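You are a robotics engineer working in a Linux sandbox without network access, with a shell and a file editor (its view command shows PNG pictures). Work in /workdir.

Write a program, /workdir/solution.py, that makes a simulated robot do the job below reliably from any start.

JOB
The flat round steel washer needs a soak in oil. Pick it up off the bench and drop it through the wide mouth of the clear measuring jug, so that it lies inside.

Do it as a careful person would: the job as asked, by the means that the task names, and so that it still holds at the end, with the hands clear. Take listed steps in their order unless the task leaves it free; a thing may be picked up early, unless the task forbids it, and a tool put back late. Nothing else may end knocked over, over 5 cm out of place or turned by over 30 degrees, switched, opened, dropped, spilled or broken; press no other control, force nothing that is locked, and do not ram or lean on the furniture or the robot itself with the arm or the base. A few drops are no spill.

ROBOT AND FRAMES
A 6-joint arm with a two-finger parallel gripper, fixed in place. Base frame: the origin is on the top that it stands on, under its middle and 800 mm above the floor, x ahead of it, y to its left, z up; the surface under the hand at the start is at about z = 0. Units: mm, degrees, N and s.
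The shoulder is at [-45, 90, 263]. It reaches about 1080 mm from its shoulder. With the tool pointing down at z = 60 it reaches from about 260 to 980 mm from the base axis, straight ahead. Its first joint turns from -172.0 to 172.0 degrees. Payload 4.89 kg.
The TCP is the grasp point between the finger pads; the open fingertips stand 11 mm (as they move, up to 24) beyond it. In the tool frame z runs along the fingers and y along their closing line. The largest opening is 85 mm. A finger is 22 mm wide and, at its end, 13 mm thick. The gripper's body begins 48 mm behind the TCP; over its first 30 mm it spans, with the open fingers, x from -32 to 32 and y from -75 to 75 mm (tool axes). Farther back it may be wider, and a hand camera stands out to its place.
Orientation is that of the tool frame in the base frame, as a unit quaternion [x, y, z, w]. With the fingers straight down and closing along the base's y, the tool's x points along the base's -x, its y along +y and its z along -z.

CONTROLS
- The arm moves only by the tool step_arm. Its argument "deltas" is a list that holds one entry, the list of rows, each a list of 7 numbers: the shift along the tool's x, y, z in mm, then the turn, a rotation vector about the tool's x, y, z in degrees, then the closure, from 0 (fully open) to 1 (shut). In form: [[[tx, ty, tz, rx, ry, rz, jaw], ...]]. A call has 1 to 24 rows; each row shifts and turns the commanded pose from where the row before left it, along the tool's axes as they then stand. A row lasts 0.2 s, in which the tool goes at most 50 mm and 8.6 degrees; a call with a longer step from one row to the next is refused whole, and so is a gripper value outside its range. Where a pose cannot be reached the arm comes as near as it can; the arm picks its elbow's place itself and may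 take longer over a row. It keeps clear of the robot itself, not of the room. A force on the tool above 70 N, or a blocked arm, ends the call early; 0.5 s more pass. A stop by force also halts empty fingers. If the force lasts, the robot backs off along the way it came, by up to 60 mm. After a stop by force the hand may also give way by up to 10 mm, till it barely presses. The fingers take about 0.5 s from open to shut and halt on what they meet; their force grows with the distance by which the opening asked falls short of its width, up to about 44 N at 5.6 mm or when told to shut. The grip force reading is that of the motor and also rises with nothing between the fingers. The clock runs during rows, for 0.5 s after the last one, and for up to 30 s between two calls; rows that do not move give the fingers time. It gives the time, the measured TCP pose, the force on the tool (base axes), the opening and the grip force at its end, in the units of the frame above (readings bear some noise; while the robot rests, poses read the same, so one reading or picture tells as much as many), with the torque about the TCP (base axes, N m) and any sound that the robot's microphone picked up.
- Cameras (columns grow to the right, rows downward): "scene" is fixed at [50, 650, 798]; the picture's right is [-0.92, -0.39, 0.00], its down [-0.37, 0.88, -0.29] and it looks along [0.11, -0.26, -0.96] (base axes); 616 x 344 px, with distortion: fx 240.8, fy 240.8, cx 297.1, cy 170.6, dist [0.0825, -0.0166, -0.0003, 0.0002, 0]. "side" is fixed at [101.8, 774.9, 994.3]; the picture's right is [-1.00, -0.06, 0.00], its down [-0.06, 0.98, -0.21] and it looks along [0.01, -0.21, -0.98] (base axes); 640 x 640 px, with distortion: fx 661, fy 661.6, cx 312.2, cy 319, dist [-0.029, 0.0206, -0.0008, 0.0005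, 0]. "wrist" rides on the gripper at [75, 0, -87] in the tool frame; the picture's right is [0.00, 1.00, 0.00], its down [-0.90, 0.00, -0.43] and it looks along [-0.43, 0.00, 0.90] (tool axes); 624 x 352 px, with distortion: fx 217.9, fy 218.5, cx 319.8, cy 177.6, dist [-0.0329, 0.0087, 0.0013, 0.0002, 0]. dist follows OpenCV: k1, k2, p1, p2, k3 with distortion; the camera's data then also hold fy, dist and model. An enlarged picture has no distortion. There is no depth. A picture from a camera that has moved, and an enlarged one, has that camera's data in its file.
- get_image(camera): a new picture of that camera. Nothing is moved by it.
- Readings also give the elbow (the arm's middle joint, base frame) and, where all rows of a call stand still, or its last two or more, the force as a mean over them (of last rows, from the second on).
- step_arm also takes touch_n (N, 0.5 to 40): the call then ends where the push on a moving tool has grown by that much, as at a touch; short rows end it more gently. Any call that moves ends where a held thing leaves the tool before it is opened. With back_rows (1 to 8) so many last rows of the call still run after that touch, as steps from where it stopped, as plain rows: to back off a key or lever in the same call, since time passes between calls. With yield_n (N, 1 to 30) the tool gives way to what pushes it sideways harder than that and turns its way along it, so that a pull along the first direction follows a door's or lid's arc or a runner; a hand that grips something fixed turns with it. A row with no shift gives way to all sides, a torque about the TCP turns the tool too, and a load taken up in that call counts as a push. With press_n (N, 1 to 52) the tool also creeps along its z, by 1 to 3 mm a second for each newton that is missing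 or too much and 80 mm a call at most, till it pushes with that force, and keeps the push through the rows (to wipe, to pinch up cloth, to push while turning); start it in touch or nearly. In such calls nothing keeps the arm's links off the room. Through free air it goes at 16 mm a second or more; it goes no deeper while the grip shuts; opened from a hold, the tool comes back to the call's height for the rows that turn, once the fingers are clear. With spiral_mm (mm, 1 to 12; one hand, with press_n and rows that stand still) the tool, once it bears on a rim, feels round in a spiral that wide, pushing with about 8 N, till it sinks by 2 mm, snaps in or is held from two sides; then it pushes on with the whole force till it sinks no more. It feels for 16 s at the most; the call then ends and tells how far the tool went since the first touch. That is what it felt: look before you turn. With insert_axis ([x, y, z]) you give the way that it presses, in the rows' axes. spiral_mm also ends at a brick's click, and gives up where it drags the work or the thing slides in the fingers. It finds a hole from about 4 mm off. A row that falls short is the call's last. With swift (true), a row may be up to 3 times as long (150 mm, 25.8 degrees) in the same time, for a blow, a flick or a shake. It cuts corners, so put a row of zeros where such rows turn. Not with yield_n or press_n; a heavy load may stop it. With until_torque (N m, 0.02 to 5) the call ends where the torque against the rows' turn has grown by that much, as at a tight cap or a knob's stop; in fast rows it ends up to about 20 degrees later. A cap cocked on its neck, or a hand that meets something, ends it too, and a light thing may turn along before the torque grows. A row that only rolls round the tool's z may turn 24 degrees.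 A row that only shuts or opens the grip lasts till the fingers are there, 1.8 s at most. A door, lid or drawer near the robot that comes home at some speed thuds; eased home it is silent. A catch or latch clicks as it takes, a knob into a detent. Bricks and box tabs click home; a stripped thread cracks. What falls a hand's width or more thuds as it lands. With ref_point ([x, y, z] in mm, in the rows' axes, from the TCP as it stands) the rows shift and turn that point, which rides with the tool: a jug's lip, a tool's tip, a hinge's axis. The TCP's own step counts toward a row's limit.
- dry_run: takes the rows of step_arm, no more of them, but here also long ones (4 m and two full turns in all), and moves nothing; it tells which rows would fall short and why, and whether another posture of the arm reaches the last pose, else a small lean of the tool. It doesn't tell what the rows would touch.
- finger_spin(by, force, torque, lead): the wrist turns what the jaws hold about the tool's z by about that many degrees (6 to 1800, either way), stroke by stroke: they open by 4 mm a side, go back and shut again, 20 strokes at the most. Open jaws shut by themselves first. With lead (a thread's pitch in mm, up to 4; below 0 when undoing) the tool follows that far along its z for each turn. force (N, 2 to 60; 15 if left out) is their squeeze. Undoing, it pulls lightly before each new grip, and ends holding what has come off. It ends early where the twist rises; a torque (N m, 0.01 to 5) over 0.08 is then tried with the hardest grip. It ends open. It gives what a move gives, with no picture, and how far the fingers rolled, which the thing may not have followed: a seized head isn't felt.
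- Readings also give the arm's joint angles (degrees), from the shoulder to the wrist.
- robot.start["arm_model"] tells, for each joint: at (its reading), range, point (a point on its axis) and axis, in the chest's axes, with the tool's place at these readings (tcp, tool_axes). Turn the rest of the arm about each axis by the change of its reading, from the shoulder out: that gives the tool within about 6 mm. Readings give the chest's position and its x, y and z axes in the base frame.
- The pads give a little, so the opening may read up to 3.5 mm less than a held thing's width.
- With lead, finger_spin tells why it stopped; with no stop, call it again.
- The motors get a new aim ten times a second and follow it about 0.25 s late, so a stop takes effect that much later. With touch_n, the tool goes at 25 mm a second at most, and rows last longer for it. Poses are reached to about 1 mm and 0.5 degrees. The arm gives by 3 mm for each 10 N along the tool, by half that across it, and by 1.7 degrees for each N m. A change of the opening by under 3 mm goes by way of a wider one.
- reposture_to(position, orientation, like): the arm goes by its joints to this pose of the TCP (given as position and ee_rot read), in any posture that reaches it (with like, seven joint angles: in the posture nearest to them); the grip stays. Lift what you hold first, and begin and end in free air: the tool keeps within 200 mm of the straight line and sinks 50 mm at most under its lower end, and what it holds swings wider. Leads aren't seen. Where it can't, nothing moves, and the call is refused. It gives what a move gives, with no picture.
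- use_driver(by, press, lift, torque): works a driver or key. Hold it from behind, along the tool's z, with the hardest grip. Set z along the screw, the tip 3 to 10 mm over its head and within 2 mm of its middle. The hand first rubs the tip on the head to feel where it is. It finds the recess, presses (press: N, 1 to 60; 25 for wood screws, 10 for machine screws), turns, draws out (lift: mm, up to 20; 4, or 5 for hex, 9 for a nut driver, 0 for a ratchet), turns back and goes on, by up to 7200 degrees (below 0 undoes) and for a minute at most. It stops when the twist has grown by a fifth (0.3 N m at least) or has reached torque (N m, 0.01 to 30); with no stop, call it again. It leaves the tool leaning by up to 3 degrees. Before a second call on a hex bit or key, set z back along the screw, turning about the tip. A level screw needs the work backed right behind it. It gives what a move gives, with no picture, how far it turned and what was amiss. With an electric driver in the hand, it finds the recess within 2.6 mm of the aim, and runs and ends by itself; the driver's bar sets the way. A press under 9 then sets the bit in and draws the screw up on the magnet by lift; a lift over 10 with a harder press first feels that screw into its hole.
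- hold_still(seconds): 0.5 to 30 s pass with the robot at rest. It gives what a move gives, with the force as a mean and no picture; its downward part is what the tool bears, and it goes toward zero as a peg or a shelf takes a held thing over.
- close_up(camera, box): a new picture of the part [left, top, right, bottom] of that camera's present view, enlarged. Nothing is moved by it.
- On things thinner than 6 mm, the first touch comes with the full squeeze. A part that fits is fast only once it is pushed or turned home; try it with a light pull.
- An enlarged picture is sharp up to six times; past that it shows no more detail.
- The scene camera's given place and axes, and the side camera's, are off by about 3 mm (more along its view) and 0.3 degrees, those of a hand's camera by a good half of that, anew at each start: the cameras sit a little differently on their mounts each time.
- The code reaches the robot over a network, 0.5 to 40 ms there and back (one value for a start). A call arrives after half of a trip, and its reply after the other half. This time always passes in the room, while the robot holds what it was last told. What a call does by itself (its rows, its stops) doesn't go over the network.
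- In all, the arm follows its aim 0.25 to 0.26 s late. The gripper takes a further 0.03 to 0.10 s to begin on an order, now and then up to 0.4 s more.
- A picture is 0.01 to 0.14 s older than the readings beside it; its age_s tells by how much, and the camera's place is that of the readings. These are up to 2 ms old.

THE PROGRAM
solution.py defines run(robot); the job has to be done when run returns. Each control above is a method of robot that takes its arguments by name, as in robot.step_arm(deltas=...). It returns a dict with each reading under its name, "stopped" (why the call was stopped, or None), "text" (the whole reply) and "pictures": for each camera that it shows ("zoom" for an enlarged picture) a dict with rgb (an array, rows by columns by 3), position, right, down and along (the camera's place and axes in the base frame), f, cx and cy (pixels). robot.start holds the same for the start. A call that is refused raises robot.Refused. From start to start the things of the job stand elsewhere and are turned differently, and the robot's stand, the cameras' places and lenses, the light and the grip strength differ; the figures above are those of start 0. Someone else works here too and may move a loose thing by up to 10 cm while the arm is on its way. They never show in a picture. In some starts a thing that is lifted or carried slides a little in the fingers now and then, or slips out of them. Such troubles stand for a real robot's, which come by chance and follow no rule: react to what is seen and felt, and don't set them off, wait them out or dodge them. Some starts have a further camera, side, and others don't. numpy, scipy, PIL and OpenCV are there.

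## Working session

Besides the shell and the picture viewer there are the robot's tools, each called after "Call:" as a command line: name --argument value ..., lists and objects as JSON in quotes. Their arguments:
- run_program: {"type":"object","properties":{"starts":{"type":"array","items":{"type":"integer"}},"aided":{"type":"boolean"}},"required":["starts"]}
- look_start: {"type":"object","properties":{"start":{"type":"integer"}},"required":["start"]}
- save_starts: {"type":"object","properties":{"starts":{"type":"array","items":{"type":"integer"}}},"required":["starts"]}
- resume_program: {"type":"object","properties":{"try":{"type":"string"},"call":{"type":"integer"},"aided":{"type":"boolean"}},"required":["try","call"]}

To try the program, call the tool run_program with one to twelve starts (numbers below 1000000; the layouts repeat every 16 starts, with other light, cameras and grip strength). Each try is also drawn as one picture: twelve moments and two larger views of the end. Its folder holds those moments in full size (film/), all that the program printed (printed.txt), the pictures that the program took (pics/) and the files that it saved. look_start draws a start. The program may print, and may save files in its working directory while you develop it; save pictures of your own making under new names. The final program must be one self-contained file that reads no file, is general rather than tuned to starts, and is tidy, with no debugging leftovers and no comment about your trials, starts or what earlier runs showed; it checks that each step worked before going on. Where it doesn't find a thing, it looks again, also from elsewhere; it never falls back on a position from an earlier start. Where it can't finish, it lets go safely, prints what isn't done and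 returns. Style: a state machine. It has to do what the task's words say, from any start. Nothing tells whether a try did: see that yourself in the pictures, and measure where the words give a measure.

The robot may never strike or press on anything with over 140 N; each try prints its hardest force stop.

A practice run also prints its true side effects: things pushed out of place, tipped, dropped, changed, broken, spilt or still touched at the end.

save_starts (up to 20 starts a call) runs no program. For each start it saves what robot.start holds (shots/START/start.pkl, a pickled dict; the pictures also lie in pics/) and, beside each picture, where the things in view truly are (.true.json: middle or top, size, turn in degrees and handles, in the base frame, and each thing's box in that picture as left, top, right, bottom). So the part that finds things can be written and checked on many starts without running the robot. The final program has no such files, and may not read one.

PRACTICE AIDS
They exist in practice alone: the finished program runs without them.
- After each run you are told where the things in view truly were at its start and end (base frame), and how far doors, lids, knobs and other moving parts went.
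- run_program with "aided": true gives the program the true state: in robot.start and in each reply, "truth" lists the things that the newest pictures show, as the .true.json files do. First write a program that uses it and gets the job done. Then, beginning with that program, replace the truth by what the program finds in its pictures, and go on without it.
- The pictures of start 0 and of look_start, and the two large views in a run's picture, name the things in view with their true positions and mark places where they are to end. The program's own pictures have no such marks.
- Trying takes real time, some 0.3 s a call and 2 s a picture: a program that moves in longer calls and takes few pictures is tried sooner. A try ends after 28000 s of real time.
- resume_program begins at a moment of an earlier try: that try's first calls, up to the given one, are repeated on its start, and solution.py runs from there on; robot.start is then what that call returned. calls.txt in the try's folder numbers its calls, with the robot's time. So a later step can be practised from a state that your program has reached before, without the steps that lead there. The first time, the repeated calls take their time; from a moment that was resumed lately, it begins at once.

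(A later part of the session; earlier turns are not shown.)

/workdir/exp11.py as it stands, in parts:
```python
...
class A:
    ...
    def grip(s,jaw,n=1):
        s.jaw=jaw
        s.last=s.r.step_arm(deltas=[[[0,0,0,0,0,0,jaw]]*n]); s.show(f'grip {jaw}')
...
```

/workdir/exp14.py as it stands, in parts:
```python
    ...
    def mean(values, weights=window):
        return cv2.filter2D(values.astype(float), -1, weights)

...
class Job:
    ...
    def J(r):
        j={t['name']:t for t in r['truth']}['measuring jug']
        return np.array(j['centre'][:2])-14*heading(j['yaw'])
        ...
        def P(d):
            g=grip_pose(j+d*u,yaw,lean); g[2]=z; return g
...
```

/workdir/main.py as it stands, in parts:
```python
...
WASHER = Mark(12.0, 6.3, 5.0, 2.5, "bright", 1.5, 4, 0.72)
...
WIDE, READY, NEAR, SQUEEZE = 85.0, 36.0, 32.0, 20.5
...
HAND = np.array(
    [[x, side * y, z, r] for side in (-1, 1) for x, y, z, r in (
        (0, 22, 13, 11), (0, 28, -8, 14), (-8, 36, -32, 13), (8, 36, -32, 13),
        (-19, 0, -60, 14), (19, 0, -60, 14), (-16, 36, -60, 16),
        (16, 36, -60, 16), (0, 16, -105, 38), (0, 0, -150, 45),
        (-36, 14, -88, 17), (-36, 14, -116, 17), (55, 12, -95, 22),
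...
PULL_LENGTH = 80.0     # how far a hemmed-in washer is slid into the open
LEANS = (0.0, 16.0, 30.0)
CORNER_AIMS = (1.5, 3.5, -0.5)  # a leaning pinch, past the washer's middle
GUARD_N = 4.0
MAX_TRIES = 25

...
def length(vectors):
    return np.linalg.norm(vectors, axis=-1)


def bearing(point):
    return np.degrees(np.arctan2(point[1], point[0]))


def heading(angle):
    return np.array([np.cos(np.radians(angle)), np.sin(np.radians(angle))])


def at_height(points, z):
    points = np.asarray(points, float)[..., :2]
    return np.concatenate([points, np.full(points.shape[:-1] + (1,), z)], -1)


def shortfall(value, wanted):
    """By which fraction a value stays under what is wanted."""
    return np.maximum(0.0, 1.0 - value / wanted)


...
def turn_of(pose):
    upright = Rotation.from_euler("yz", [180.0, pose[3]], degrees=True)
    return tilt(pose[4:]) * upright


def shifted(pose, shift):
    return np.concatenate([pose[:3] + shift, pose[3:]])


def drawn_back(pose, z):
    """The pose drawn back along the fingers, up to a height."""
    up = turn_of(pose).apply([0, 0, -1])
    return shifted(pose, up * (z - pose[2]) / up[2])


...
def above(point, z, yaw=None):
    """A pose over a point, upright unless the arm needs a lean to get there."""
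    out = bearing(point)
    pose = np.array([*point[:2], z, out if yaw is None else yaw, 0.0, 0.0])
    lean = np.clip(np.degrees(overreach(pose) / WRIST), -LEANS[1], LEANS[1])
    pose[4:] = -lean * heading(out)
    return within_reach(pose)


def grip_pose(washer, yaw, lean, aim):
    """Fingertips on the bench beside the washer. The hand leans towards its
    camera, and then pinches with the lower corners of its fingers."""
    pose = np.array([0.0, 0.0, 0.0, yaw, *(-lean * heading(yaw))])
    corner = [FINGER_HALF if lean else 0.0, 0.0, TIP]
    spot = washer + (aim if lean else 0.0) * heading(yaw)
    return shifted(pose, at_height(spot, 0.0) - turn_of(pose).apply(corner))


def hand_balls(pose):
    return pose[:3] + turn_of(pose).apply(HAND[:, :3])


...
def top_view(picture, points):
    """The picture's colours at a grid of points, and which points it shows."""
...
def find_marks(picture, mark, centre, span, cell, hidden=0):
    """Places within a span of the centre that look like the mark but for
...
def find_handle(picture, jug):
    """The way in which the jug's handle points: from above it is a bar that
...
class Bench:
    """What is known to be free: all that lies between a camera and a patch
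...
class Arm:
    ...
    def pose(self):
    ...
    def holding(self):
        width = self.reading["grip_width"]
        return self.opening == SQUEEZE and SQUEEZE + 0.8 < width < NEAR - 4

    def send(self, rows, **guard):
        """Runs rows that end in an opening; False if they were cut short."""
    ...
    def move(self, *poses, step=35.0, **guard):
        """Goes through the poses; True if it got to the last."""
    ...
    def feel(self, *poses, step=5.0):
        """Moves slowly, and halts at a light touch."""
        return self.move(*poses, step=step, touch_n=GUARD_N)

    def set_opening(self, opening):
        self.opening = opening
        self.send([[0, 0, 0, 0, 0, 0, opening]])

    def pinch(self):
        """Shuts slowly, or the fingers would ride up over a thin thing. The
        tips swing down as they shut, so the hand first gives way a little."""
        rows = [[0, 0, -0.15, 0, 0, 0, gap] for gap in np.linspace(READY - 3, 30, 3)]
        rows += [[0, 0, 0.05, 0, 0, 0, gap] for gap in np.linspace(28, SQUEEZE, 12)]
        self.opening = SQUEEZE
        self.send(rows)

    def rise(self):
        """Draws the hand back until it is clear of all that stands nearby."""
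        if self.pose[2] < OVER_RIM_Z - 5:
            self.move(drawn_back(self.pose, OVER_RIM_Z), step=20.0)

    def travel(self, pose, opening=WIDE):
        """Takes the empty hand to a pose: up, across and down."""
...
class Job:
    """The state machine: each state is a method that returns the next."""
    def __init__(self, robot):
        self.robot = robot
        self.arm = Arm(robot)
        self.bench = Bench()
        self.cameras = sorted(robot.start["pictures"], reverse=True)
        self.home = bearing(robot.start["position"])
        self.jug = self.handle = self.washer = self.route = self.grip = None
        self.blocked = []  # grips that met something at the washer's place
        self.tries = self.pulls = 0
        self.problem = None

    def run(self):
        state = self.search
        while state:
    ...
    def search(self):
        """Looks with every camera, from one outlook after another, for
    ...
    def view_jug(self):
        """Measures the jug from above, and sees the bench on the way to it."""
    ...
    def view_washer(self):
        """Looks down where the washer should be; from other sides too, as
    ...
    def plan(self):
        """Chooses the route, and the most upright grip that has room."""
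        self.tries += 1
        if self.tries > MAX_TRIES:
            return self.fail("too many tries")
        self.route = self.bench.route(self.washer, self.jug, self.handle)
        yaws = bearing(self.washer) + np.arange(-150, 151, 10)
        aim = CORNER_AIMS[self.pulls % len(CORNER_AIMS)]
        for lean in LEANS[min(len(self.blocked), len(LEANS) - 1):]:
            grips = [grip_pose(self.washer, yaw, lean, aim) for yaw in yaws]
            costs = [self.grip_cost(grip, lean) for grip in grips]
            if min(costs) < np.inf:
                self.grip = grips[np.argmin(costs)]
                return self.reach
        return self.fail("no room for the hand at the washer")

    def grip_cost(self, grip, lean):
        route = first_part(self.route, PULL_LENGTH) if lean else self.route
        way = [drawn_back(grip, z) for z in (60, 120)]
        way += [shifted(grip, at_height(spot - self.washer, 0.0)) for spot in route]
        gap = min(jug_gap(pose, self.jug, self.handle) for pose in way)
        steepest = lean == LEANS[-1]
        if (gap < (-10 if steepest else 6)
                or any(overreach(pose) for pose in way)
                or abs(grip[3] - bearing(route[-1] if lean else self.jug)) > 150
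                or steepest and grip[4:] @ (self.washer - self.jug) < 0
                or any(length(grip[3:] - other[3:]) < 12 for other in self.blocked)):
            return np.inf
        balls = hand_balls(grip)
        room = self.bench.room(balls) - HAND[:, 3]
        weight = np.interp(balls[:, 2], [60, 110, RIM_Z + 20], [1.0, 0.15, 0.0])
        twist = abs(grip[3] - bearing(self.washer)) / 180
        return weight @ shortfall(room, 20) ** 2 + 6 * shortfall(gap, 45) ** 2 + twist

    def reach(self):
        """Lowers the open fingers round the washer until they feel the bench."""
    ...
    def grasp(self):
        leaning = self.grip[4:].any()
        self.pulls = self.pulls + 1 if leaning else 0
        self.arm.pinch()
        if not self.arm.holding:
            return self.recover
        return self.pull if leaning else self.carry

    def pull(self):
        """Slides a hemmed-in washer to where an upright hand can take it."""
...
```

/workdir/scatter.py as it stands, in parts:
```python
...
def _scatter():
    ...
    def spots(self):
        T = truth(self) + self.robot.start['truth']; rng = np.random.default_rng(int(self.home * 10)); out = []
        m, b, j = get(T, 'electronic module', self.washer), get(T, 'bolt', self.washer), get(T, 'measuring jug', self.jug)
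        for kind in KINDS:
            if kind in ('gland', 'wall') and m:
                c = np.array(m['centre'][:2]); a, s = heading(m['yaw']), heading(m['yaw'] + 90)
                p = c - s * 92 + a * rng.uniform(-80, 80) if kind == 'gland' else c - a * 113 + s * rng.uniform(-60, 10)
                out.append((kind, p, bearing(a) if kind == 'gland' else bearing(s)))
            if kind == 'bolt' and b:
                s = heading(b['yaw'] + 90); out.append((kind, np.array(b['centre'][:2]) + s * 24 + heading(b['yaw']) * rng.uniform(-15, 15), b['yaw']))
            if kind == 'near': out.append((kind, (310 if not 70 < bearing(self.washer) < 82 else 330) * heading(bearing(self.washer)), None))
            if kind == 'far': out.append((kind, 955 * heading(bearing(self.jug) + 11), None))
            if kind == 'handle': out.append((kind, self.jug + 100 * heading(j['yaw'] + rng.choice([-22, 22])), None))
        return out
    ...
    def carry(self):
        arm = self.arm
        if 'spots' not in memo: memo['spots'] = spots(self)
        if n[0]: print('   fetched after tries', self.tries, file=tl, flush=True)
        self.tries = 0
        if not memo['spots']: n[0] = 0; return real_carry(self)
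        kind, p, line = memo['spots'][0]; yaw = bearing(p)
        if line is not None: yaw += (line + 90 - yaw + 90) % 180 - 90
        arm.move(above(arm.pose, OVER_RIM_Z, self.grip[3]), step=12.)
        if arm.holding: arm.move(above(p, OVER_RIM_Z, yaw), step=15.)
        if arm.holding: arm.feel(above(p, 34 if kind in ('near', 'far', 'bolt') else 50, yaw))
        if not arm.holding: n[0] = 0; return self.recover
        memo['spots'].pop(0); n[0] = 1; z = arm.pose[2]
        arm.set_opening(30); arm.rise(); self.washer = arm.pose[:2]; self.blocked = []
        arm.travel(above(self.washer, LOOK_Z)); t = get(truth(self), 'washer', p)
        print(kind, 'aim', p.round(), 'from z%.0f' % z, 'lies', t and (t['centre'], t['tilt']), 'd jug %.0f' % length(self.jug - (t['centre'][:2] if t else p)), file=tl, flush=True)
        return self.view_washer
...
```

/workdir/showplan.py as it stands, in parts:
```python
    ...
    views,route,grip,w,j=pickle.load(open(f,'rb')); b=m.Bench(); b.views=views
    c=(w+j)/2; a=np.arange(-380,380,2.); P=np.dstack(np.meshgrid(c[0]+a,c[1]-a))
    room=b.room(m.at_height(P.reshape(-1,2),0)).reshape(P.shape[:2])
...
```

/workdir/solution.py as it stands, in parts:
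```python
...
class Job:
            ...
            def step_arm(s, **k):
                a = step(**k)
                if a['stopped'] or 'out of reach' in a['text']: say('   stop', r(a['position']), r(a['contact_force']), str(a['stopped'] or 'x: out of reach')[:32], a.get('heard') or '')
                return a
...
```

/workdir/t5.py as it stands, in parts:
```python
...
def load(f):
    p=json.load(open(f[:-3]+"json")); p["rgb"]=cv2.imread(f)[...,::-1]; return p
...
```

```bash
cd /workdir && cat > exp17.py <<'EOF'

def run(robot):
    job = Job(robot); arm = job.arm
    out = open('events.txt', 'w')
    def say(*a): print(*a, file=out, flush=True)
    job.search(); job.view_jug(); job.view_washer(); job.plan(); job.reach(); arm.pinch()
    p = 365 * heading(bearing(job.washer)); yaw = bearing(p) + 20
    arm.move(above(arm.pose, 45, job.grip[3]), step=8); arm.move(above(p, 45, yaw), step=10); arm.feel(above(p, 25, yaw)); arm.set_opening(READY)
    def truth():
        return np.array([t for t in robot.get_image(camera='wrist')['truth'] if t['name'] == 'washer'][0]['centre'][:2])
    def variant(a, b, split=False, **k):
        arm.opening = READY; arm.move(above(p, 60, yaw)); g = grip_pose(truth(), yaw, 0, 0)
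        arm.feel(shifted(g, [0, 0, 8])); arm.move(shifted(g, [0, 0, -10]), step=1.5, touch_n=3.0); z0 = arm.pose[2]; f0 = arm.reading['contact_force'][2]
        rows = [[0, 0, a, 0, 0, 0, gap] for gap in np.linspace(READY - 3, 30, 3)] + [[0, 0, b, 0, 0, 0, gap] for gap in np.linspace(28, SQUEEZE, 12)]
        rows = [[*map(float, r[:6]), 1 - float(r[6]) / WIDE] for r in rows]; arm.opening = SQUEEZE; F = []
        for part in ([rows[:3], rows[3:8], rows[8:]] if split else [rows]):
            r = arm.reading = robot.step_arm(deltas=[part], **k); F.append((r['contact_force'][2], r['grip_width'], r['position'][2]))
        s = r['stopped']; gf = r['grip_force']
        arm.move(above(arm.pose, 45, yaw), step=8); ok = arm.holding, arm.reading['grip_width'], arm.reading['grip_force']
        say(a, b, k, 'touch z%.1f f%.1f' % (z0, f0), F, gf, s and s[:90], '| lifted', ok)
        arm.feel(above(p, 25, yaw)); arm.set_opening(READY)
    variant(-.15, .05, True)
    for i in range(2):
        variant(-.15, .05); variant(-.15, 0); variant(-.3, 0); variant(-.45, 0); variant(0, 0, press_n=3); variant(-.15, 0, touch_n=25)
EOF
cat main.py exp17.py > solution.py
```

```text
(no output)
```

Call:
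run_program --starts '[44]' --aided true

```text
start 44: the program ran to its end; ended at 213 s after 138 calls; force stops 3, the hardest at 70 N; side effects: none; picture: runs/027_start44/film.png
truly, at the start (base frame, mm): washer middle [230.0, 317.0, 1.0], turned -64.0 degrees; measuring jug middle [682.0, 366.0, 73.0], turned -140.0 degrees
truly, at the end (base frame, mm): washer middle [216.0, 294.0, 1.0], turned 59.0 degrees; measuring jug middle [682.0, 366.0, 73.0], turned -140.0 degrees; bolt middle [320.0, 387.0, 9.0], turned -135.0 degrees; lid thumb screw middle [457.0, 169.0, 69.0], turned -139.0 degrees; electronic module middle [547.0, 189.0, 30.0], turned -139.0 degrees; module lid middle [555.0, 180.0, 70.0], turned -139.0 degrees; lid thumb screw middle [579.0, 276.0, 69.0], turned -139.0 degrees; lid thumb screw middle [531.0, 85.0, 69.0], turned -139.0 degrees; contact pins middle [382.0, -57.0, 16.0], slid to -0.0 (shut 0.0, open 2.0)
truly, parts that move: left bench drawer slides from 0 (shut) to 360 (open) mm: 0 at the start, 0 to 0 on the way, 0 at the end; contact pins slides from 0 (shut) to 2 (open) mm: -0 at the start, -0 to -0 on the way, -0 at the end
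```

```bash
cd /workdir && cat runs/027_*/events.txt
```

```text
-0.15 0.05 {} touch z23.0 f-0.5 [(0.2, 29.8, 23.6), (11.8, 25.3, 23.8), (14.6, 20.3, 26.3)] 1.9 None | lifted (False, 19.7, 0.2)
-0.15 0.05 {} touch z23.1 f0.0 [(0.5, 23.4, 24.2)] 1.6 stopped in row 12: the force on the tool passed its limit at 70 N (the readings are from a | lifted (True, 23.4, 7.2)
-0.15 0 {} touch z23.0 f0.1 [(-0.3, 23.4, 24.1)] 7.2 None | lifted (True, 23.4, 7.0)
-0.3 0 {} touch z23.1 f1.2 [(0.0, 23.4, 24.2)] 6.4 None | lifted (True, 23.4, 6.5)
-0.45 0 {} touch z23.0 f0.6 [(-0.2, 23.1, 23.9)] 7.1 None | lifted (True, 23.1, 6.7)
0 0 {'press_n': 3} touch z23.2 f0.5 [(1.3, 23.0, 24.0)] 7.0 None | lifted (True, 23.0, 6.4)
-0.15 0 {'touch_n': 25} touch z23.0 f0.2 [(4.5, 23.0, 24.1)] 6.6 None | lifted (True, 23.0, 6.7)
-0.15 0.05 {} touch z23.0 f1.2 [(12.4, 21.7, 26.0)] 1.9 None | lifted (False, 20.9, 0.1)
-0.15 0 {} touch z23.1 f0.4 [(4.9, 23.4, 24.1)] 2.2 stopped in row 13: the force on the tool passed its limit at 70 N (the readings are from a | lifted (True, 23.4, 6.9)
-0.3 0 {} touch z23.0 f1.2 [(0.0, 23.3, 24.1)] 4.4 None | lifted (True, 23.3, 4.8)
-0.45 0 {} touch z23.0 f-0.8 [(4.0, 20.4, 26.4)] 0.4 None | lifted (False, 20.0, 0.2)
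0 0 {'press_n': 3} touch z23.1 f0.2 [(0.3, 23.4, 23.8)] 4.6 None | lifted (True, 23.4, 4.3)
-0.15 0 {'touch_n': 25} touch z23.1 f-0.2 [(0.4, 22.9, 24.0)] 4.5 stopped in row 14: the force on the tool passed its limit at 70 N (the readings are from a | lifted (True, 22.9, 6.9)
```

```bash
cd /workdir && cat > exp17.py <<'EOF'

def run(robot):
    job = Job(robot); arm = job.arm
    out = open('events.txt', 'w')
    def say(*a): print(*a, file=out, flush=True)
    job.search(); job.view_jug(); job.view_washer(); job.plan(); job.reach(); arm.pinch()
    r0 = length(job.washer); p = (365 if r0 < 400 else r0) * heading(bearing(job.washer)); yaw0 = bearing(p)
    arm.move(above(arm.pose, 45, job.grip[3]), step=8); arm.move(above(p, 45, yaw0), step=10); arm.feel(above(p, 25, yaw0)); arm.set_opening(READY)
    rng = np.random.default_rng(1)
    def truth():
        return np.array([t for t in robot.get_image(camera='wrist')['truth'] if t['name'] == 'washer'][0]['centre'][:2])
    def variant(name, a, b, n=12, **k):
        yaw = yaw0 + rng.uniform(-40, 40)
        arm.opening = READY; arm.move(above(p, 60, yaw)); g = grip_pose(truth() + rng.uniform(-1, 1, 2), yaw, 0, 0)
        arm.feel(shifted(g, [0, 0, 8])); arm.move(shifted(g, [0, 0, -10]), step=1.5, touch_n=3.0)
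        rows = [[0, 0, a, 0, 0, 0, gap] for gap in np.linspace(READY - 3, 30, 3)] + [[0, 0, b, 0, 0, 0, gap] for gap in np.linspace(28, SQUEEZE, n)]
        rows = [[*map(float, r[:6]), 1 - float(r[6]) / WIDE] for r in rows]; arm.opening = SQUEEZE
        r = arm.reading = robot.step_arm(deltas=[rows], **k); s = r['stopped']
        arm.move(above(arm.pose, 45, yaw), step=8)
        say(name, int(bool(s)), int(arm.holding), r['position'][2], r['contact_force'][2], r['grip_width'], arm.reading['grip_force'])
        arm.feel(above(p, 25, yaw)); arm.set_opening(READY)
    for i in range(8):
        variant('now', -.15, .05); variant('b3', -.3, 0); variant('p3', 0, 0, press_n=3); variant('p1', 0, 0, press_n=1); variant('p6', 0, 0, press_n=6); variant('slow', -.25, 0, n=21)
EOF
cat main.py exp17.py > solution.py; cat > sum17.py <<'EOF'
import sys,glob,numpy as np,collections
for f in sorted(glob.glob(sys.argv[1]+'/events.txt')):
    D=collections.defaultdict(list)
    for l in open(f): a=l.split(); D[a[0]].append(list(map(float,a[1:])))
    print(f)
    for k,v in D.items():
        v=np.array(v); h=v[:,1]>0
        print(' ',k,'n',len(v),'stops',int(v[:,0].sum()),'held',int(h.sum()),'z',v[h,2].mean().round(2),'F',v[h,3].mean().round(1),'w',v[h,4].mean().round(1),'grip',np.sort(v[h,5]))
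EOF
```

```text
(no output)
```

Call:
run_program --starts '[44,38]' --aided true

```text
start 44: the program ran to its end; ended at 705 s after 417 calls; force stops 11, the hardest at 70 N; side effects: none; picture: runs/028_start44/film.png
truly, at the start (base frame, mm): washer middle [230.0, 317.0, 1.0], turned -64.0 degrees; measuring jug middle [682.0, 366.0, 73.0], turned -140.0 degrees
truly, at the end (base frame, mm): washer middle [218.0, 294.0, 1.0], turned 34.0 degrees; measuring jug middle [682.0, 366.0, 73.0], turned -140.0 degrees; bolt middle [320.0, 387.0, 9.0], turned -135.0 degrees; lid thumb screw middle [457.0, 169.0, 69.0], turned -139.0 degrees; electronic module middle [547.0, 189.0, 30.0], turned -139.0 degrees; module lid middle [555.0, 180.0, 70.0], turned -139.0 degrees; lid thumb screw middle [579.0, 276.0, 69.0], turned -139.0 degrees; lid thumb screw middle [531.0, 85.0, 69.0], turned -139.0 degrees; contact pins middle [382.0, -57.0, 16.0], slid to -0.0 (shut 0.0, open 2.0)
truly, parts that move: left bench drawer slides from 0 (shut) to 360 (open) mm: 0 at the start, 0 to 0 on the way, 0 at the end; contact pins slides from 0 (shut) to 2 (open) mm: -0 at the start, -0 to -0 on the way, -0 at the end

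start 38: the program ran to its end; ended at 723 s after 419 calls; force stops 0; side effects: none; picture: runs/028_start38/film.png
truly, at the start (base frame, mm): washer middle [30.0, 850.0, 1.0], turned 91.0 degrees; measuring jug middle [305.0, 821.0, 73.0], turned 107.0 degrees
truly, at the end (base frame, mm): washer middle [35.0, 847.0, 1.0], turned 87.0 degrees; measuring jug middle [305.0, 821.0, 73.0], turned 107.0 degrees; bolt middle [40.0, 604.0, 9.0], turned -90.0 degrees; lid thumb screw middle [215.0, 655.0, 69.0], turned -94.0 degrees; left bench drawer middle [70.0, 550.0, -125.0], slid to 0.0 (shut 0.0, open 360.0); electronic module middle [253.0, 571.0, 30.0], turned -94.0 degrees; lid thumb screw middle [327.0, 647.0, 69.0], turned -94.0 degrees; module lid middle [265.0, 570.0, 70.0], turned -94.0 degrees; lid thumb screw middle [204.0, 493.0, 69.0], turned -94.0 degrees; lid thumb screw middle [466.0, 896.0, 69.0], turned -66.0 degrees
truly, parts that move: left bench drawer slides from 0 (shut) to 360 (open) mm: 0 at the start, 0 to 0 on the way, 0 at the end
```

```bash
cd /workdir && python3 sum17.py 'runs/028_*'
```

```text
runs/028_start38/events.txt
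  now n 8 stops 0 held 8 z 24.04 F 4.1 w 23.8 grip [15.  15.  15.2 15.2 15.5 15.6 15.7 15.9]
  b3 n 8 stops 1 held 5 z 23.98 F 0.3 w 23.6 grip [14.9 15.  15.2 15.3 15.5]
  p3 n 8 stops 0 held 8 z 23.96 F 3.2 w 23.7 grip [11.6 12.5 14.9 15.  15.  15.  15.5 15.5]
  p1 n 8 stops 2 held 8 z 23.99 F 0.4 w 24.2 grip [14.4 14.7 15.  15.  15.1 15.5 15.6 16. ]
  p6 n 8 stops 2 held 8 z 23.96 F 4.6 w 24.0 grip [12.  14.9 14.9 15.2 15.3 15.4 15.4 16.9]
  slow n 8 stops 0 held 6 z 24.13 F 1.7 w 23.6 grip [12.1 12.3 14.7 15.3 15.4 15.6]
runs/028_start44/events.txt
  now n 8 stops 7 held 8 z 24.17 F 1.7 w 24.1 grip [4.7 6.5 6.8 7.1 7.1 7.4 7.6 8.5]
  b3 n 8 stops 0 held 6 z 24.08 F 0.6 w 23.6 grip [6.2 6.2 6.4 6.5 6.5 6.8]
  p3 n 8 stops 0 held 8 z 24.04 F 2.9 w 23.8 grip [5.4 5.9 6.  6.4 6.5 6.6 6.6 6.9]
  p1 n 8 stops 0 held 8 z 24.08 F 0.4 w 23.6 grip [6.  6.3 6.4 6.4 6.5 6.7 6.7 7. ]
  p6 n 8 stops 2 held 8 z 24.19 F 2.4 w 23.4 grip [4.8 5.7 6.2 6.4 6.7 6.8 6.9 6.9]
  slow n 8 stops 1 held 5 z 24.52 F 2.3 w 23.0 grip [0.4 6.4 6.4 6.5 6.8]
```

```bash
cd /workdir && cat > exp18.py <<'EOF'

def run(robot):
    job = Job(robot); arm = job.arm
    out = open('events.txt', 'w')
    def say(*a): print(*a, file=out, flush=True)
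    job.search(); job.view_jug(); job.view_washer(); job.plan()
    p = job.washer.copy(); yaw0 = bearing(p); arm.travel(above(p, 186), READY)
    rng = np.random.default_rng(1); here = [p]
    def variant(lean, aim, press):
        yaw = yaw0 + rng.uniform(-30, 30); arm.opening = READY
        g = grip_pose(here[0], yaw, lean, aim); arm.move(drawn_back(g, 60), step=12)
        r = robot.get_image(camera='wrist'); t = np.array([t for t in r['truth'] if t['name'] == 'washer'][0]['centre'][:2])
        seen = find_marks(r['pictures']['wrist'], WASHER, t, 12, .5, 4)[0][1]
        g = grip_pose(seen, yaw, lean, aim)
        arm.feel(shifted(g, [0, 0, 8])); arm.move(shifted(g, [0, 0, -10]), step=1.5, touch_n=3.0)
        corner = (arm.pose[:3] + turn_of(arm.pose).apply([11 if lean else 0, 0, 24]))[:2]
        if press:
            arm.opening = SQUEEZE; ok = arm.send([[0] * 6 + [gap] for gap in [*np.linspace(33, 30, 3), *np.linspace(28, SQUEEZE, 12)]], press_n=press)
        else: ok = True; arm.pinch()
        w = arm.reading['grip_width']; start = arm.pose; d = p + 15 * heading(rng.uniform(0, 360)) - t; d *= 30 / length(d)
        if arm.holding: arm.move(shifted(start, [0, 0, 4])); arm.feel(shifted(start, [*d, 4]))
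        say(f'L{lean}_a{aim}_p{press}', int(not ok), int(arm.holding), round((seen - t) @ heading(yaw), 1), round((corner - t) @ heading(yaw), 1), w, arm.reading['grip_force'])
        here[0] = t + (arm.pose[:2] - start[:2]) * arm.holding
        arm.set_opening(READY); arm.move(drawn_back(arm.pose, 60), step=12)
    for i in range(4):
        for lean in (16, 30):
            for aim in (-3.5, -2, -.5, 1, 2.5):
                for press in (0, 3): variant(lean, aim, press)
EOF
cat main.py exp18.py > solution.py; cat > sum18.py <<'EOF'
import sys,glob,numpy as np,collections
D=collections.defaultdict(list)
for f in sorted(glob.glob(sys.argv[1]+'/events.txt')):
    for l in open(f): a=l.split(); D[a[0]].append(list(map(float,a[1:])))
for k,v in D.items():
    v=np.array(v); h=v[:,1]>0
    print(' ',k,'n',len(v),'stops',int(v[:,0].sum()),'pinched',int((v[:,4]>21.3).sum()),'held',int(h.sum()),'bias',v[:,2].mean().round(1),'corner',v[:,3].mean().round(1),v[:,3].std().round(1))
EOF
```

```text
(no output)
```

Call:
run_program --starts '[38,47]' --aided true

```text
start 38: the program ran to its end; ended at 1279 s after 713 calls; force stops 0; side effects: none; picture: runs/029_start38/film.png
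truly, at the start (base frame, mm): washer middle [30.0, 850.0, 1.0], turned 91.0 degrees; measuring jug middle [305.0, 821.0, 73.0], turned 107.0 degrees
truly, at the end (base frame, mm): washer middle [40.0, 834.0, 1.0], turned 88.0 degrees; measuring jug middle [305.0, 821.0, 73.0], turned 107.0 degrees; bolt middle [40.0, 604.0, 9.0], turned -90.0 degrees; lid thumb screw middle [215.0, 655.0, 69.0], turned -94.0 degrees; left bench drawer middle [70.0, 550.0, -125.0], slid to 0.0 (shut 0.0, open 360.0); electronic module middle [253.0, 571.0, 30.0], turned -94.0 degrees; module lid middle [265.0, 570.0, 70.0], turned -94.0 degrees; lid thumb screw middle [327.0, 647.0, 69.0], turned -94.0 degrees; lid thumb screw middle [204.0, 493.0, 69.0], turned -94.0 degrees; lid thumb screw middle [315.0, 485.0, 69.0], turned -94.0 degrees; lid thumb screw middle [466.0, 896.0, 69.0], turned -66.0 degrees
truly, parts that move: left bench drawer slides from 0 (shut) to 360 (open) mm: 0 at the start, 0 to 0 on the way, 0 at the end

start 47: the program crashed; ended at 576 s after 354 calls; force stops 0; side effects: washer on the floor; picture: runs/029_start47/film.png
truly, at the start (base frame, mm): washer middle [409.0, 503.0, 1.0], turned -33.0 degrees; measuring jug middle [809.0, 376.0, 73.0], turned -167.0 degrees
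truly, at the end (base frame, mm): washer middle [249.0, 721.0, -799.0], turned 45.0 degrees; measuring jug middle [809.0, 376.0, 73.0], turned -167.0 degrees; bolt middle [435.0, 378.0, 9.0], turned -135.0 degrees; left bench drawer middle [368.0, 269.0, -125.0], slid to 0.0 (shut 0.0, open 360.0); lid thumb screw middle [544.0, 240.0, 69.0], turned -139.0 degrees; lid thumb screw middle [422.0, 134.0, 69.0], turned -139.0 degrees; electronic module middle [512.0, 154.0, 30.0], turned -139.0 degrees; module lid middle [520.0, 145.0, 70.0], turned -139.0 degrees; lid thumb screw middle [618.0, 156.0, 69.0], turned -139.0 degrees
truly, parts that move: left bench drawer slides from 0 (shut) to 360 (open) mm: 0 at the start, 0 to 0 on the way, 0 at the end
Traceback (most recent call last):
  File "solution.py", line 675, in run
    for press in (0, 3): variant(lean, aim, press)
                         ~~~~~~~^^^^^^^^^^^^^^^^^^
  File "solution.py", line 660, in variant
    seen = find_marks(r['pictures']['wrist'], WASHER, t, 12, .5, 4)[0][1]
           ~~~~~~~~~~~~~~~~~~~~~~~~~~~~~~~~~~~~~~~~~~~~~~~~~~~~~~~~^^^
IndexError: list index out of range
```

```bash
cd /workdir && python3 sum18.py 'runs/029_*'
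```

```text
  L16_a-3.5_p0 n 6 stops 0 pinched 3 held 1 bias -1.9 corner -5.2 1.6
  L16_a-3.5_p3 n 6 stops 3 pinched 3 held 2 bias -1.9 corner -5.8 1.6
  L16_a-2_p0 n 6 stops 0 pinched 6 held 5 bias -1.7 corner -3.4 1.3
  L16_a-2_p3 n 6 stops 1 pinched 6 held 4 bias -1.8 corner -3.8 1.3
  L16_a-0.5_p0 n 6 stops 0 pinched 4 held 4 bias -1.5 corner -2.2 1.0
  L16_a-0.5_p3 n 6 stops 4 pinched 6 held 3 bias -1.8 corner -2.3 2.2
  L16_a1_p0 n 6 stops 0 pinched 6 held 6 bias -1.5 corner -0.7 1.2
  L16_a1_p3 n 6 stops 1 pinched 6 held 6 bias -1.4 corner -0.2 1.3
  L16_a2.5_p0 n 6 stops 0 pinched 6 held 6 bias -1.5 corner 1.2 1.6
  L16_a2.5_p3 n 6 stops 0 pinched 6 held 6 bias -1.5 corner 1.1 1.6
  L30_a-3.5_p0 n 6 stops 0 pinched 2 held 0 bias -2.5 corner -6.3 1.8
  L30_a-3.5_p3 n 6 stops 2 pinched 3 held 2 bias -2.7 corner -5.9 1.9
  L30_a-2_p0 n 6 stops 0 pinched 3 held 1 bias -2.5 corner -4.5 1.7
  L30_a-2_p3 n 6 stops 1 pinched 4 held 2 bias -2.4 corner -4.3 0.7
  L30_a-0.5_p0 n 6 stops 0 pinched 4 held 2 bias -2.2 corner -2.6 1.6
  L30_a-0.5_p3 n 6 stops 1 pinched 4 held 3 bias -2.2 corner -2.7 1.5
  L30_a1_p0 n 6 stops 0 pinched 5 held 5 bias -2.4 corner -1.6 1.4
  L30_a1_p3 n 5 stops 2 pinched 4 held 2 bias -3.0 corner -1.9 1.5
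  L30_a2.5_p0 n 5 stops 0 pinched 5 held 5 bias -2.4 corner -0.2 1.0
  L30_a2.5_p3 n 5 stops 0 pinched 5 held 4 bias -2.7 corner -0.4 1.1
```

```bash
cd /workdir && tail -4 runs/029_start47/events.txt; python3 - <<'EOF'
s=open('exp18.py').read()
s=s.replace("""    for i in range(4):
        for lean in (16, 30):
            for aim in (-3.5, -2, -.5, 1, 2.5):
                for press in (0, 3): variant(lean, aim, press)""","""    for i in range(10):
        for lean in (16, 30):
            for press in (0, 3, 5): variant(lean, 2, press)""")
s=s.replace("yaw0 = bearing(p);","yaw0 = bearing(p) + (110 if length(p) < 500 else 0);")
s=s.replace("arm.opening = SQUEEZE; ok = arm.send([[0] * 6 + [gap] for gap in [*np.linspace(33, 30, 3), *np.linspace(28, SQUEEZE, 12)]], press_n=press)",
"""arm.opening = SQUEEZE; r = arm.reading = robot.step_arm(deltas=[[[0] * 6 + [1 - float(gap) / WIDE] for gap in [*np.linspace(33, 30, 3), *np.linspace(28, SQUEEZE, 12)]]], press_n=press); ok = not r['stopped']
            if not ok: print(r['stopped'][:130], r['grip_width'], r['grip_force'], file=st, flush=True)""")
s=s.replace("    def say(*a)","    st = open('stops.txt', 'w')\n    def say(*a)")
s=s.replace("g = grip_pose(seen, yaw, lean, aim)\n","g = grip_pose(seen, yaw, lean, aim); arm.move(drawn_back(g, 55), step=12)\n")
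open('exp18.py','w').write(s)
EOF
cat main.py exp18.py > solution.py
```

```text
L30_a-2_p3 0 0 -1.4 -3.9 22.8 0.0
L30_a-0.5_p0 0 1 -0.1 -0.2 24.1 8.7
L30_a-0.5_p3 0 1 0.0 -0.4 23.4 7.7
L30_a1_p0 0 1 -0.6 0.2 23.5 8.9
```

Call:
run_program --starts '[38,10]' --aided true

```text
start 38: the program ran to its end; ended at 1020 s after 624 calls; force stops 0; side effects: none; picture: runs/030_start38/film.png
truly, at the start (base frame, mm): washer middle [30.0, 850.0, 1.0], turned 91.0 degrees; measuring jug middle [305.0, 821.0, 73.0], turned 107.0 degrees
truly, at the end (base frame, mm): washer middle [-2.0, 833.0, 1.0], turned 82.0 degrees; measuring jug middle [305.0, 821.0, 73.0], turned 107.0 degrees; bolt middle [40.0, 604.0, 9.0], turned -90.0 degrees; lid thumb screw middle [215.0, 655.0, 69.0], turned -94.0 degrees; left bench drawer middle [70.0, 550.0, -125.0], slid to 0.0 (shut 0.0, open 360.0); electronic module middle [253.0, 571.0, 30.0], turned -94.0 degrees; module lid middle [265.0, 570.0, 70.0], turned -94.0 degrees; lid thumb screw middle [327.0, 647.0, 69.0], turned -94.0 degrees; lid thumb screw middle [204.0, 493.0, 69.0], turned -94.0 degrees
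truly, parts that move: left bench drawer slides from 0 (shut) to 360 (open) mm: 0 at the start, 0 to 0 on the way, 0 at the end

start 10: the program ran to its end; ended at 961 s after 617 calls; force stops 0; side effects: none; picture: runs/030_start10/film.png
truly, at the start (base frame, mm): washer middle [-1.0, 431.0, 1.0], turned -114.0 degrees; measuring jug middle [143.0, 914.0, 73.0], turned 135.0 degrees; lid thumb screw middle [153.0, 443.0, 69.0], turned -94.0 degrees; lid thumb screw middle [265.0, 435.0, 69.0], turned -94.0 degrees; module lid middle [215.0, 520.0, 70.0], turned -94.0 degrees; lid thumb screw middle [165.0, 605.0, 69.0], turned -94.0 degrees; red nest clamp middle [260.0, 71.0, 222.0], turned to 95.0 degrees (shut -2.0, open 95.0); lid thumb screw middle [277.0, 597.0, 69.0], turned -94.0 degrees; electronic module middle [203.0, 521.0, 30.0], turned -94.0 degrees
truly, at the end (base frame, mm): washer middle [15.0, 431.0, 1.0], turned -99.0 degrees; measuring jug middle [143.0, 914.0, 73.0], turned 135.0 degrees; bolt middle [-48.0, 500.0, 9.0], turned -90.0 degrees; lid thumb screw middle [179.0, 438.0, 69.0], turned -88.0 degrees; left bench drawer middle [20.0, 500.0, -125.0], slid to 0.0 (shut 0.0, open 360.0); electronic module middle [220.0, 520.0, 30.0], turned -88.0 degrees; lid thumb screw middle [173.0, 600.0, 69.0], turned -88.0 degrees; module lid middle [232.0, 521.0, 70.0], turned -88.0 degrees; lid thumb screw middle [291.0, 442.0, 69.0], turned -88.0 degrees; lid thumb screw middle [285.0, 604.0, 69.0], turned -88.0 degrees; ink pad middle [460.0, 435.0, 8.0], turned -90.0 degrees
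truly, parts that move: red nest clamp turns from -2 (shut) to 95 (open) degrees: 95 at the start, 95 to 95 on the way, 95 at the end; left bench drawer slides from 0 (shut) to 360 (open) mm: 0 at the start, 0 to 0 on the way, 0 at the end; bench scale tare button slides from 0 (shut) to 2 (open) mm: -0 at the start, -0 to -0 on the way, -0 at the end
```

```bash
cd /workdir && python3 sum18.py 'runs/030_start38'; python3 sum18.py 'runs/030_start10'; cat runs/030_*/stops.txt | head -12
```

```text
  L16_a2_p0 n 10 stops 0 pinched 10 held 7 bias -2.4 corner -0.5 0.6
  L16_a2_p3 n 10 stops 3 pinched 10 held 9 bias -2.5 corner -0.5 0.5
  L16_a2_p5 n 10 stops 3 pinched 10 held 9 bias -2.5 corner -0.6 0.8
  L30_a2_p0 n 10 stops 0 pinched 9 held 7 bias -3.3 corner -0.9 1.0
  L30_a2_p3 n 10 stops 3 pinched 9 held 4 bias -3.5 corner -1.7 0.6
  L30_a2_p5 n 10 stops 0 pinched 10 held 8 bias -3.4 corner -1.2 0.6
  L16_a2_p0 n 10 stops 0 pinched 9 held 8 bias -1.0 corner 1.0 1.1
  L16_a2_p3 n 10 stops 1 pinched 10 held 9 bias -0.9 corner 0.7 0.8
  L16_a2_p5 n 10 stops 0 pinched 10 held 9 bias -1.2 corner 0.5 1.0
  L30_a2_p0 n 10 stops 0 pinched 10 held 9 bias -1.5 corner -0.1 1.1
  L30_a2_p3 n 10 stops 3 pinched 10 held 7 bias -1.1 corner 0.8 0.5
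  L30_a2_p5 n 10 stops 1 pinched 10 held 10 bias -1.4 corner 0.7 1.1
stopped in row 12: the held thing left the tool; the commanded pose is now the measured one 26.2 0.0
stopped in row 12: the held thing left the tool; the commanded pose is now the measured one 25.6 0.0
stopped in row 11: the held thing left the tool; the commanded pose is now the measured one 36.4 0.0
stopped in row 12: the held thing left the tool; the commanded pose is now the measured one 23.6 0.3
stopped in row 12: the held thing left the tool; the commanded pose is now the measured one 23.5 1.6
stopped in row 11: the held thing left the tool; the commanded pose is now the measured one 26.4 0.1
stopped in row 11: the held thing left the tool; the commanded pose is now the measured one 26.1 0.1
stopped in row 12: the held thing left the tool; the commanded pose is now the measured one 25.5 3.6
stopped in row 15: the held thing left the tool; the commanded pose is now the measured one 19.9 0.1
stopped in row 10: the held thing left the tool; the commanded pose is now the measured one 24.6 0.1
stopped in row 13: the held thing left the tool; the commanded pose is now the measured one 23.2 2.4
stopped in row 13: the held thing left the tool; the commanded pose is now the measured one 22.7 3.0
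```

```bash
cd /workdir
sed -i 's/np.arange(-380,380,2.)/np.arange(-380,380,2.)/' showplan.py; cat > showplan2.py <<'EOF'
import sys,pickle,cv2,numpy as np,glob, main as m
ims=[]
for f in [g for a in sys.argv[1:] for g in sorted(glob.glob(a))]:
    views,route,grip,w,j=pickle.load(open(f,'rb')); b=m.Bench(); b.views=views
    c=w; a=np.arange(-110,110,.5); P=np.dstack(np.meshgrid(c[0]+a,c[1]-a))
    im=m.top_view(views[-1][0],m.at_height(P,0))[0][:,:,::-1].astype(np.uint8).copy()
    for z,col in ((0,(0,0,255)),(30,(0,200,0)),(70,(255,100,0))):
        room=b.room(m.at_height(P.reshape(-1,2),z)).reshape(P.shape[:2])
        cv2.drawContours(im,cv2.findContours((room>0).astype(np.uint8),cv2.RETR_LIST,cv2.CHAIN_APPROX_NONE)[0],-1,col,1)
    q=lambda p:(int((p[0]-c[0]+110)*2),int((110-(p[1]-c[1]))*2))
    for p,r in zip(m.hand_balls(grip)[[0,1,14,15]],m.HAND[[0,1,14,15],3]): cv2.circle(im,q(p),int(r*2),(255,0,255),1)
    cv2.putText(im,f[5:],(3,12),0,.45,(0,255,255),1); ims.append(im)
cv2.imwrite('v/a.png',np.hstack(ims))
EOF
python3 showplan2.py 'runs/026_start37/plan[236].pkl'
```

```text
(no output)
```

View /workdir/v/a.png

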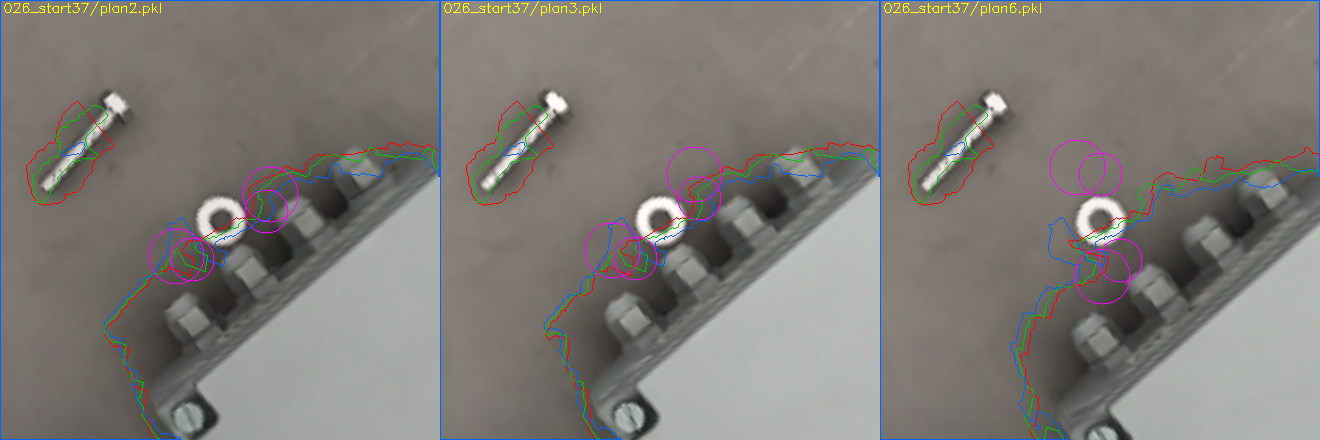

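```bash
cd /workdir && python3 - <<'EOF'
s=open('main.py').read()
def rep(a,b):
    global s
    assert s.count(a)==1,(s.count(a),a)
    s=s.replace(a,b)
rep('''CORNER_AIMS = (1.5, 3.5, -0.5)  # a leaning pinch, past the washer's middle
GUARD_N = 4.0
''','''AIMS = (1.5, 3.5, -0.5)    # past the washer's seen middle; the next after a miss
OFFSETS = (0.0, -6.0, 6.0)  # an upright pinch holds off the pads' middle too
GUARD_N, PRESS_N = 4.0, 4.0
''')
rep('''    spot = washer + (aim if lean else 0.0) * heading(yaw)
''','''    spot = washer + aim * heading(yaw)
''')
rep('''SQUEEZE + 0.8 < width < NEAR - 4''','''SQUEEZE + 0.8 < width < 2 * WASHER.radius + 2''')
a=s.index('    def pinch(self):'); b=s.index('    def rise(self):')
s=s[:a]+'''    def pinch(self):
        """Shuts slowly with the fingertips kept on the bench, or they would
        ride up over a thin thing."""
        gaps = (33.0, 31.5, 30.0, *np.linspace(28, SQUEEZE, 12))
        rows = [[0, 0, 0, 0, 0, 0, gap] for gap in gaps]
        self.opening = SQUEEZE
        if not self.send(rows, press_n=PRESS_N):
            self.send(rows[-8:], press_n=PRESS_N)

'''+s[b:]
rep('''        self.tries = self.pulls = 0''','''        self.tries = self.misses = 0''')
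rep('''        """Chooses the route, and the most upright grip that has room."""''','''        """Chooses the route, and the most upright grip that has room; after
        one that met something, a grip of another lean."""''')
rep('''        aim = CORNER_AIMS[self.pulls % len(CORNER_AIMS)]
        for lean in LEANS[min(len(self.blocked), len(LEANS) - 1):]:
            grips = [grip_pose(self.washer, yaw, lean, aim) for yaw in yaws]
''','''        aim = AIMS[self.misses % len(AIMS)]
        for lean in np.roll(LEANS, -len(self.blocked)):
            grips = [grip_pose(self.washer, yaw, lean, aim + offset)
                     for yaw in yaws for offset in ((0.0,) if lean else OFFSETS)]
''')
rep('''        return weight @ shortfall(room, 20) ** 2 + 6 * shortfall(gap, 45) ** 2 + twist
''','''        offset = length(grip[:2] - self.washer) / 8
        return (weight @ shortfall(room, 20) ** 2 + 6 * shortfall(gap, 45) ** 2
                + twist + offset)
''')
rep('''        leaning = self.grip[4:].any()
        self.pulls = self.pulls + 1 if leaning else 0
        self.arm.pinch()
        if not self.arm.holding:
            return self.recover
        return self.pull if leaning else self.carry
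''','''        self.arm.pinch()
        if not self.arm.holding:
            self.misses += 1
            return self.recover
        return self.pull if self.grip[4:].any() else self.carry
''')
rep('''            self.blocked = []
        self.arm.set_opening(READY)
        return self.view_washer
''','''            self.blocked = []
        else:
            self.misses += 1
        self.arm.set_opening(READY)
        return self.view_washer
''')
open('main.py','w').write(s)
EOF
cat > t9.py <<'EOF'
import pickle,glob,numpy as np,main as m,time
class R: start={'pictures':{}, 'position':[1,1,1]}
for f in sorted(glob.glob('runs/025_*/plan2.pkl'))+sorted(glob.glob('runs/014_*/plan2.pkl'))[:0]+['runs/026_start37/plan2.pkl','runs/026_start44/plan1.pkl']:
    views,route,grip,w,j=pickle.load(open(f,'rb')); J=m.Job(R); J.bench.views=views; J.washer,J.jug=w,j
    J.handle=m.find_handle(views[0][0],j); t=time.time(); J.plan()
    room=J.bench.room(m.at_height(J.route,35))
    print(f[5:],'old',grip.round(),'new',(J.grip-[*w,0,0,0,0]).round(1),'room',room[0].round(),room.min().round(),room.min()>min(room[0],40)-8,round(time.time()-t,1))
EOF
python3 t9.py
```

```text
025_start32/plan2.pkl old [ -3. 629.  24.  90.   0.  -0.] new [-0.   1.5 24.  90.3  0.  -0. ] room 77.0 75.0 True 0.7
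025_start33/plan2.pkl old [-20. 743.  24.  92.   0.  -0.] new [-0.   1.5 24.  91.5  0.  -0. ] room 86.0 80.0 True 0.4
025_start34/plan2.pkl old [345. 403.  24.  89.  -0.  -0.] new [ 0.7 -4.4 24.  99.4  0.  -0. ] room 44.0 44.0 True 0.7
025_start35/plan2.pkl old [ 53. 453.  24. -17.  -0.   0.] new [  1.4  -0.4  24.  -16.7  -0.    0. ] room 33.0 33.0 True 0.8
025_start37/plan2.pkl old [367. 524.  24. 125.   0.  -0.] new [  2.6  -3.7  24.  125.    0.   -0. ] room 28.0 28.0 True 0.8
025_start38/plan2.pkl old [ 31. 848.  24. 118.   0.  -0.] new [ -0.7   1.3  24.  117.9   0.   -0. ] room 107.0 88.0 True 0.7
025_start41/plan2.pkl old [ 81. 661.  24.  53.  -0.  -0.] new [ 0.9  1.2 24.  53.  -0.  -0. ] room 98.0 48.0 True 0.5
025_start42/plan2.pkl old [ -3. 433.  24. 120.   0.  -0.] new [  2.3  -3.9  24.  120.4   0.   -0. ] room 38.0 38.0 True 1.1
025_start44/plan2.pkl old [232. 317.  24. -46.  -0.   0.] new [  5.2  -5.4  24.  -46.2  -0.    0. ] room 26.0 26.0 True 1.1
025_start47/plan2.pkl old [409. 503.  24. -49.  -0.   0.] new [  5.8  -4.7  24.  -39.1  -0.    0. ] room 23.0 23.0 True 0.7
026_start37/plan2.pkl old [449. 286.  26. -57.  -9.  13.] new [ -4.1   6.3  24.  123.1   0.   -0. ] room 7.0 7.0 True 1.1
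026_start44/plan1.pkl old [618. 274.  26. 134.  21. -22.] new [  0.7  -0.7  26.3 134.   20.8 -21.6] room -3.0 -3.0 True 0.7
```

```bash
cd /workdir && python3 - <<'EOF'
s=open('main.py').read()
def rep(a,b):
    global s
    assert s.count(a)==1,(s.count(a),a)
    s=s.replace(a,b)
rep('''LEANS = (0.0, 16.0, 30.0)
AIMS = (1.5, 3.5, -0.5)    # past the washer's seen middle; the next after a miss
OFFSETS = (0.0, -6.0, 6.0)  # an upright pinch holds off the pads' middle too
''','''SLIGHT, STEEP = 16.0, 30.0
# Kinds of grip, from the plainest: the hand's lean, and how far off the
# washer's middle the fingers may stand.
GRIP_KINDS = ((0.0, [0]), (0.0, [-6, 6]), (SLIGHT, [0]), (STEEP, [0]))
AIMS = (1.5, 3.5, -0.5)  # past the washer's seen middle; the next after a miss
''')
rep("-LEANS[1], LEANS[1])","-SLIGHT, SLIGHT)")
rep('''        """Chooses the route, and the most upright grip that has room; after
        one that met something, a grip of another lean."""''','''        """Chooses the route, and the plainest grip that has room; after one
        that met something, a grip of the next kind."""''')
rep('''        for lean in np.roll(LEANS, -len(self.blocked)):
            grips = [grip_pose(self.washer, yaw, lean, aim + offset)
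                     for yaw in yaws for offset in ((0.0,) if lean else OFFSETS)]
''','''        first = len(self.blocked) % len(GRIP_KINDS)
        for lean, offsets in GRIP_KINDS[first:] + GRIP_KINDS[:first]:
            grips = [grip_pose(self.washer, yaw, lean, aim + offset)
                     for yaw in yaws for offset in offsets]
''')
rep('''        offset = length(grip[:2] - self.washer) / 8
        return (weight @ shortfall(room, 20) ** 2 + 6 * shortfall(gap, 45) ** 2
                + twist + offset)
''','''        return weight @ shortfall(room, 20) ** 2 + 6 * shortfall(gap, 45) ** 2 + twist
''')
rep('''        steepest = lean == LEANS[-1]
        if (gap < (-10 if steepest else 6)
''','''        if (gap < (-10 if lean == STEEP else 6)
''')
rep('''                or steepest and grip[4:] @ (self.washer - self.jug) < 0
                or any(length(grip[3:] - other[3:]) < 12 for other in self.blocked)):
''','''                or lean == STEEP and grip[4:] @ (self.washer - self.jug) < 0
                or any(length(grip[:2] - other[:2]) < 4
                       and length(grip[3:] - other[3:]) < 12 for other in self.blocked)):
''')
open('main.py','w').write(s)
EOF
python3 t9.py | cut -c1-120 | tail -3; sed -i "s/^KINDS = .*/KINDS = ['gland', 'near', 'wall', 'gland', 'handle', 'bolt', 'gland']/; s/c - s \* 92/c - s * rng.uniform(82, 94)/; s/c - a \* 113 + s \* rng.uniform(-60, 10)/c - a * 112 + s * rng.uniform(-60, -30)/; s/arm.feel(above(p, 34 if kind in ('near', 'far', 'bolt') else 50, yaw))/arm.feel(above(p, 34 if kind in ('near', 'far', 'bolt') else 66, yaw))/" scatter.py; cat main.py scatter.py devlog.py > solution.py
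```

```text
025_start47/plan2.pkl old [409. 503.  24. -49.  -0.   0.] new [  1.   -1.1  24.  -49.1  -0.    0. ] room 23.0 23.0 True 
026_start37/plan2.pkl old [449. 286.  26. -57.  -9.  13.] new [ -0.3   1.5  24.  103.1   0.   -0. ] room 7.0 7.0 True 0.
026_start44/plan1.pkl old [618. 274.  26. 134.  21. -22.] new [  0.7  -0.7  26.3 134.   20.8 -21.6] room -3.0 -3.0 True 
```

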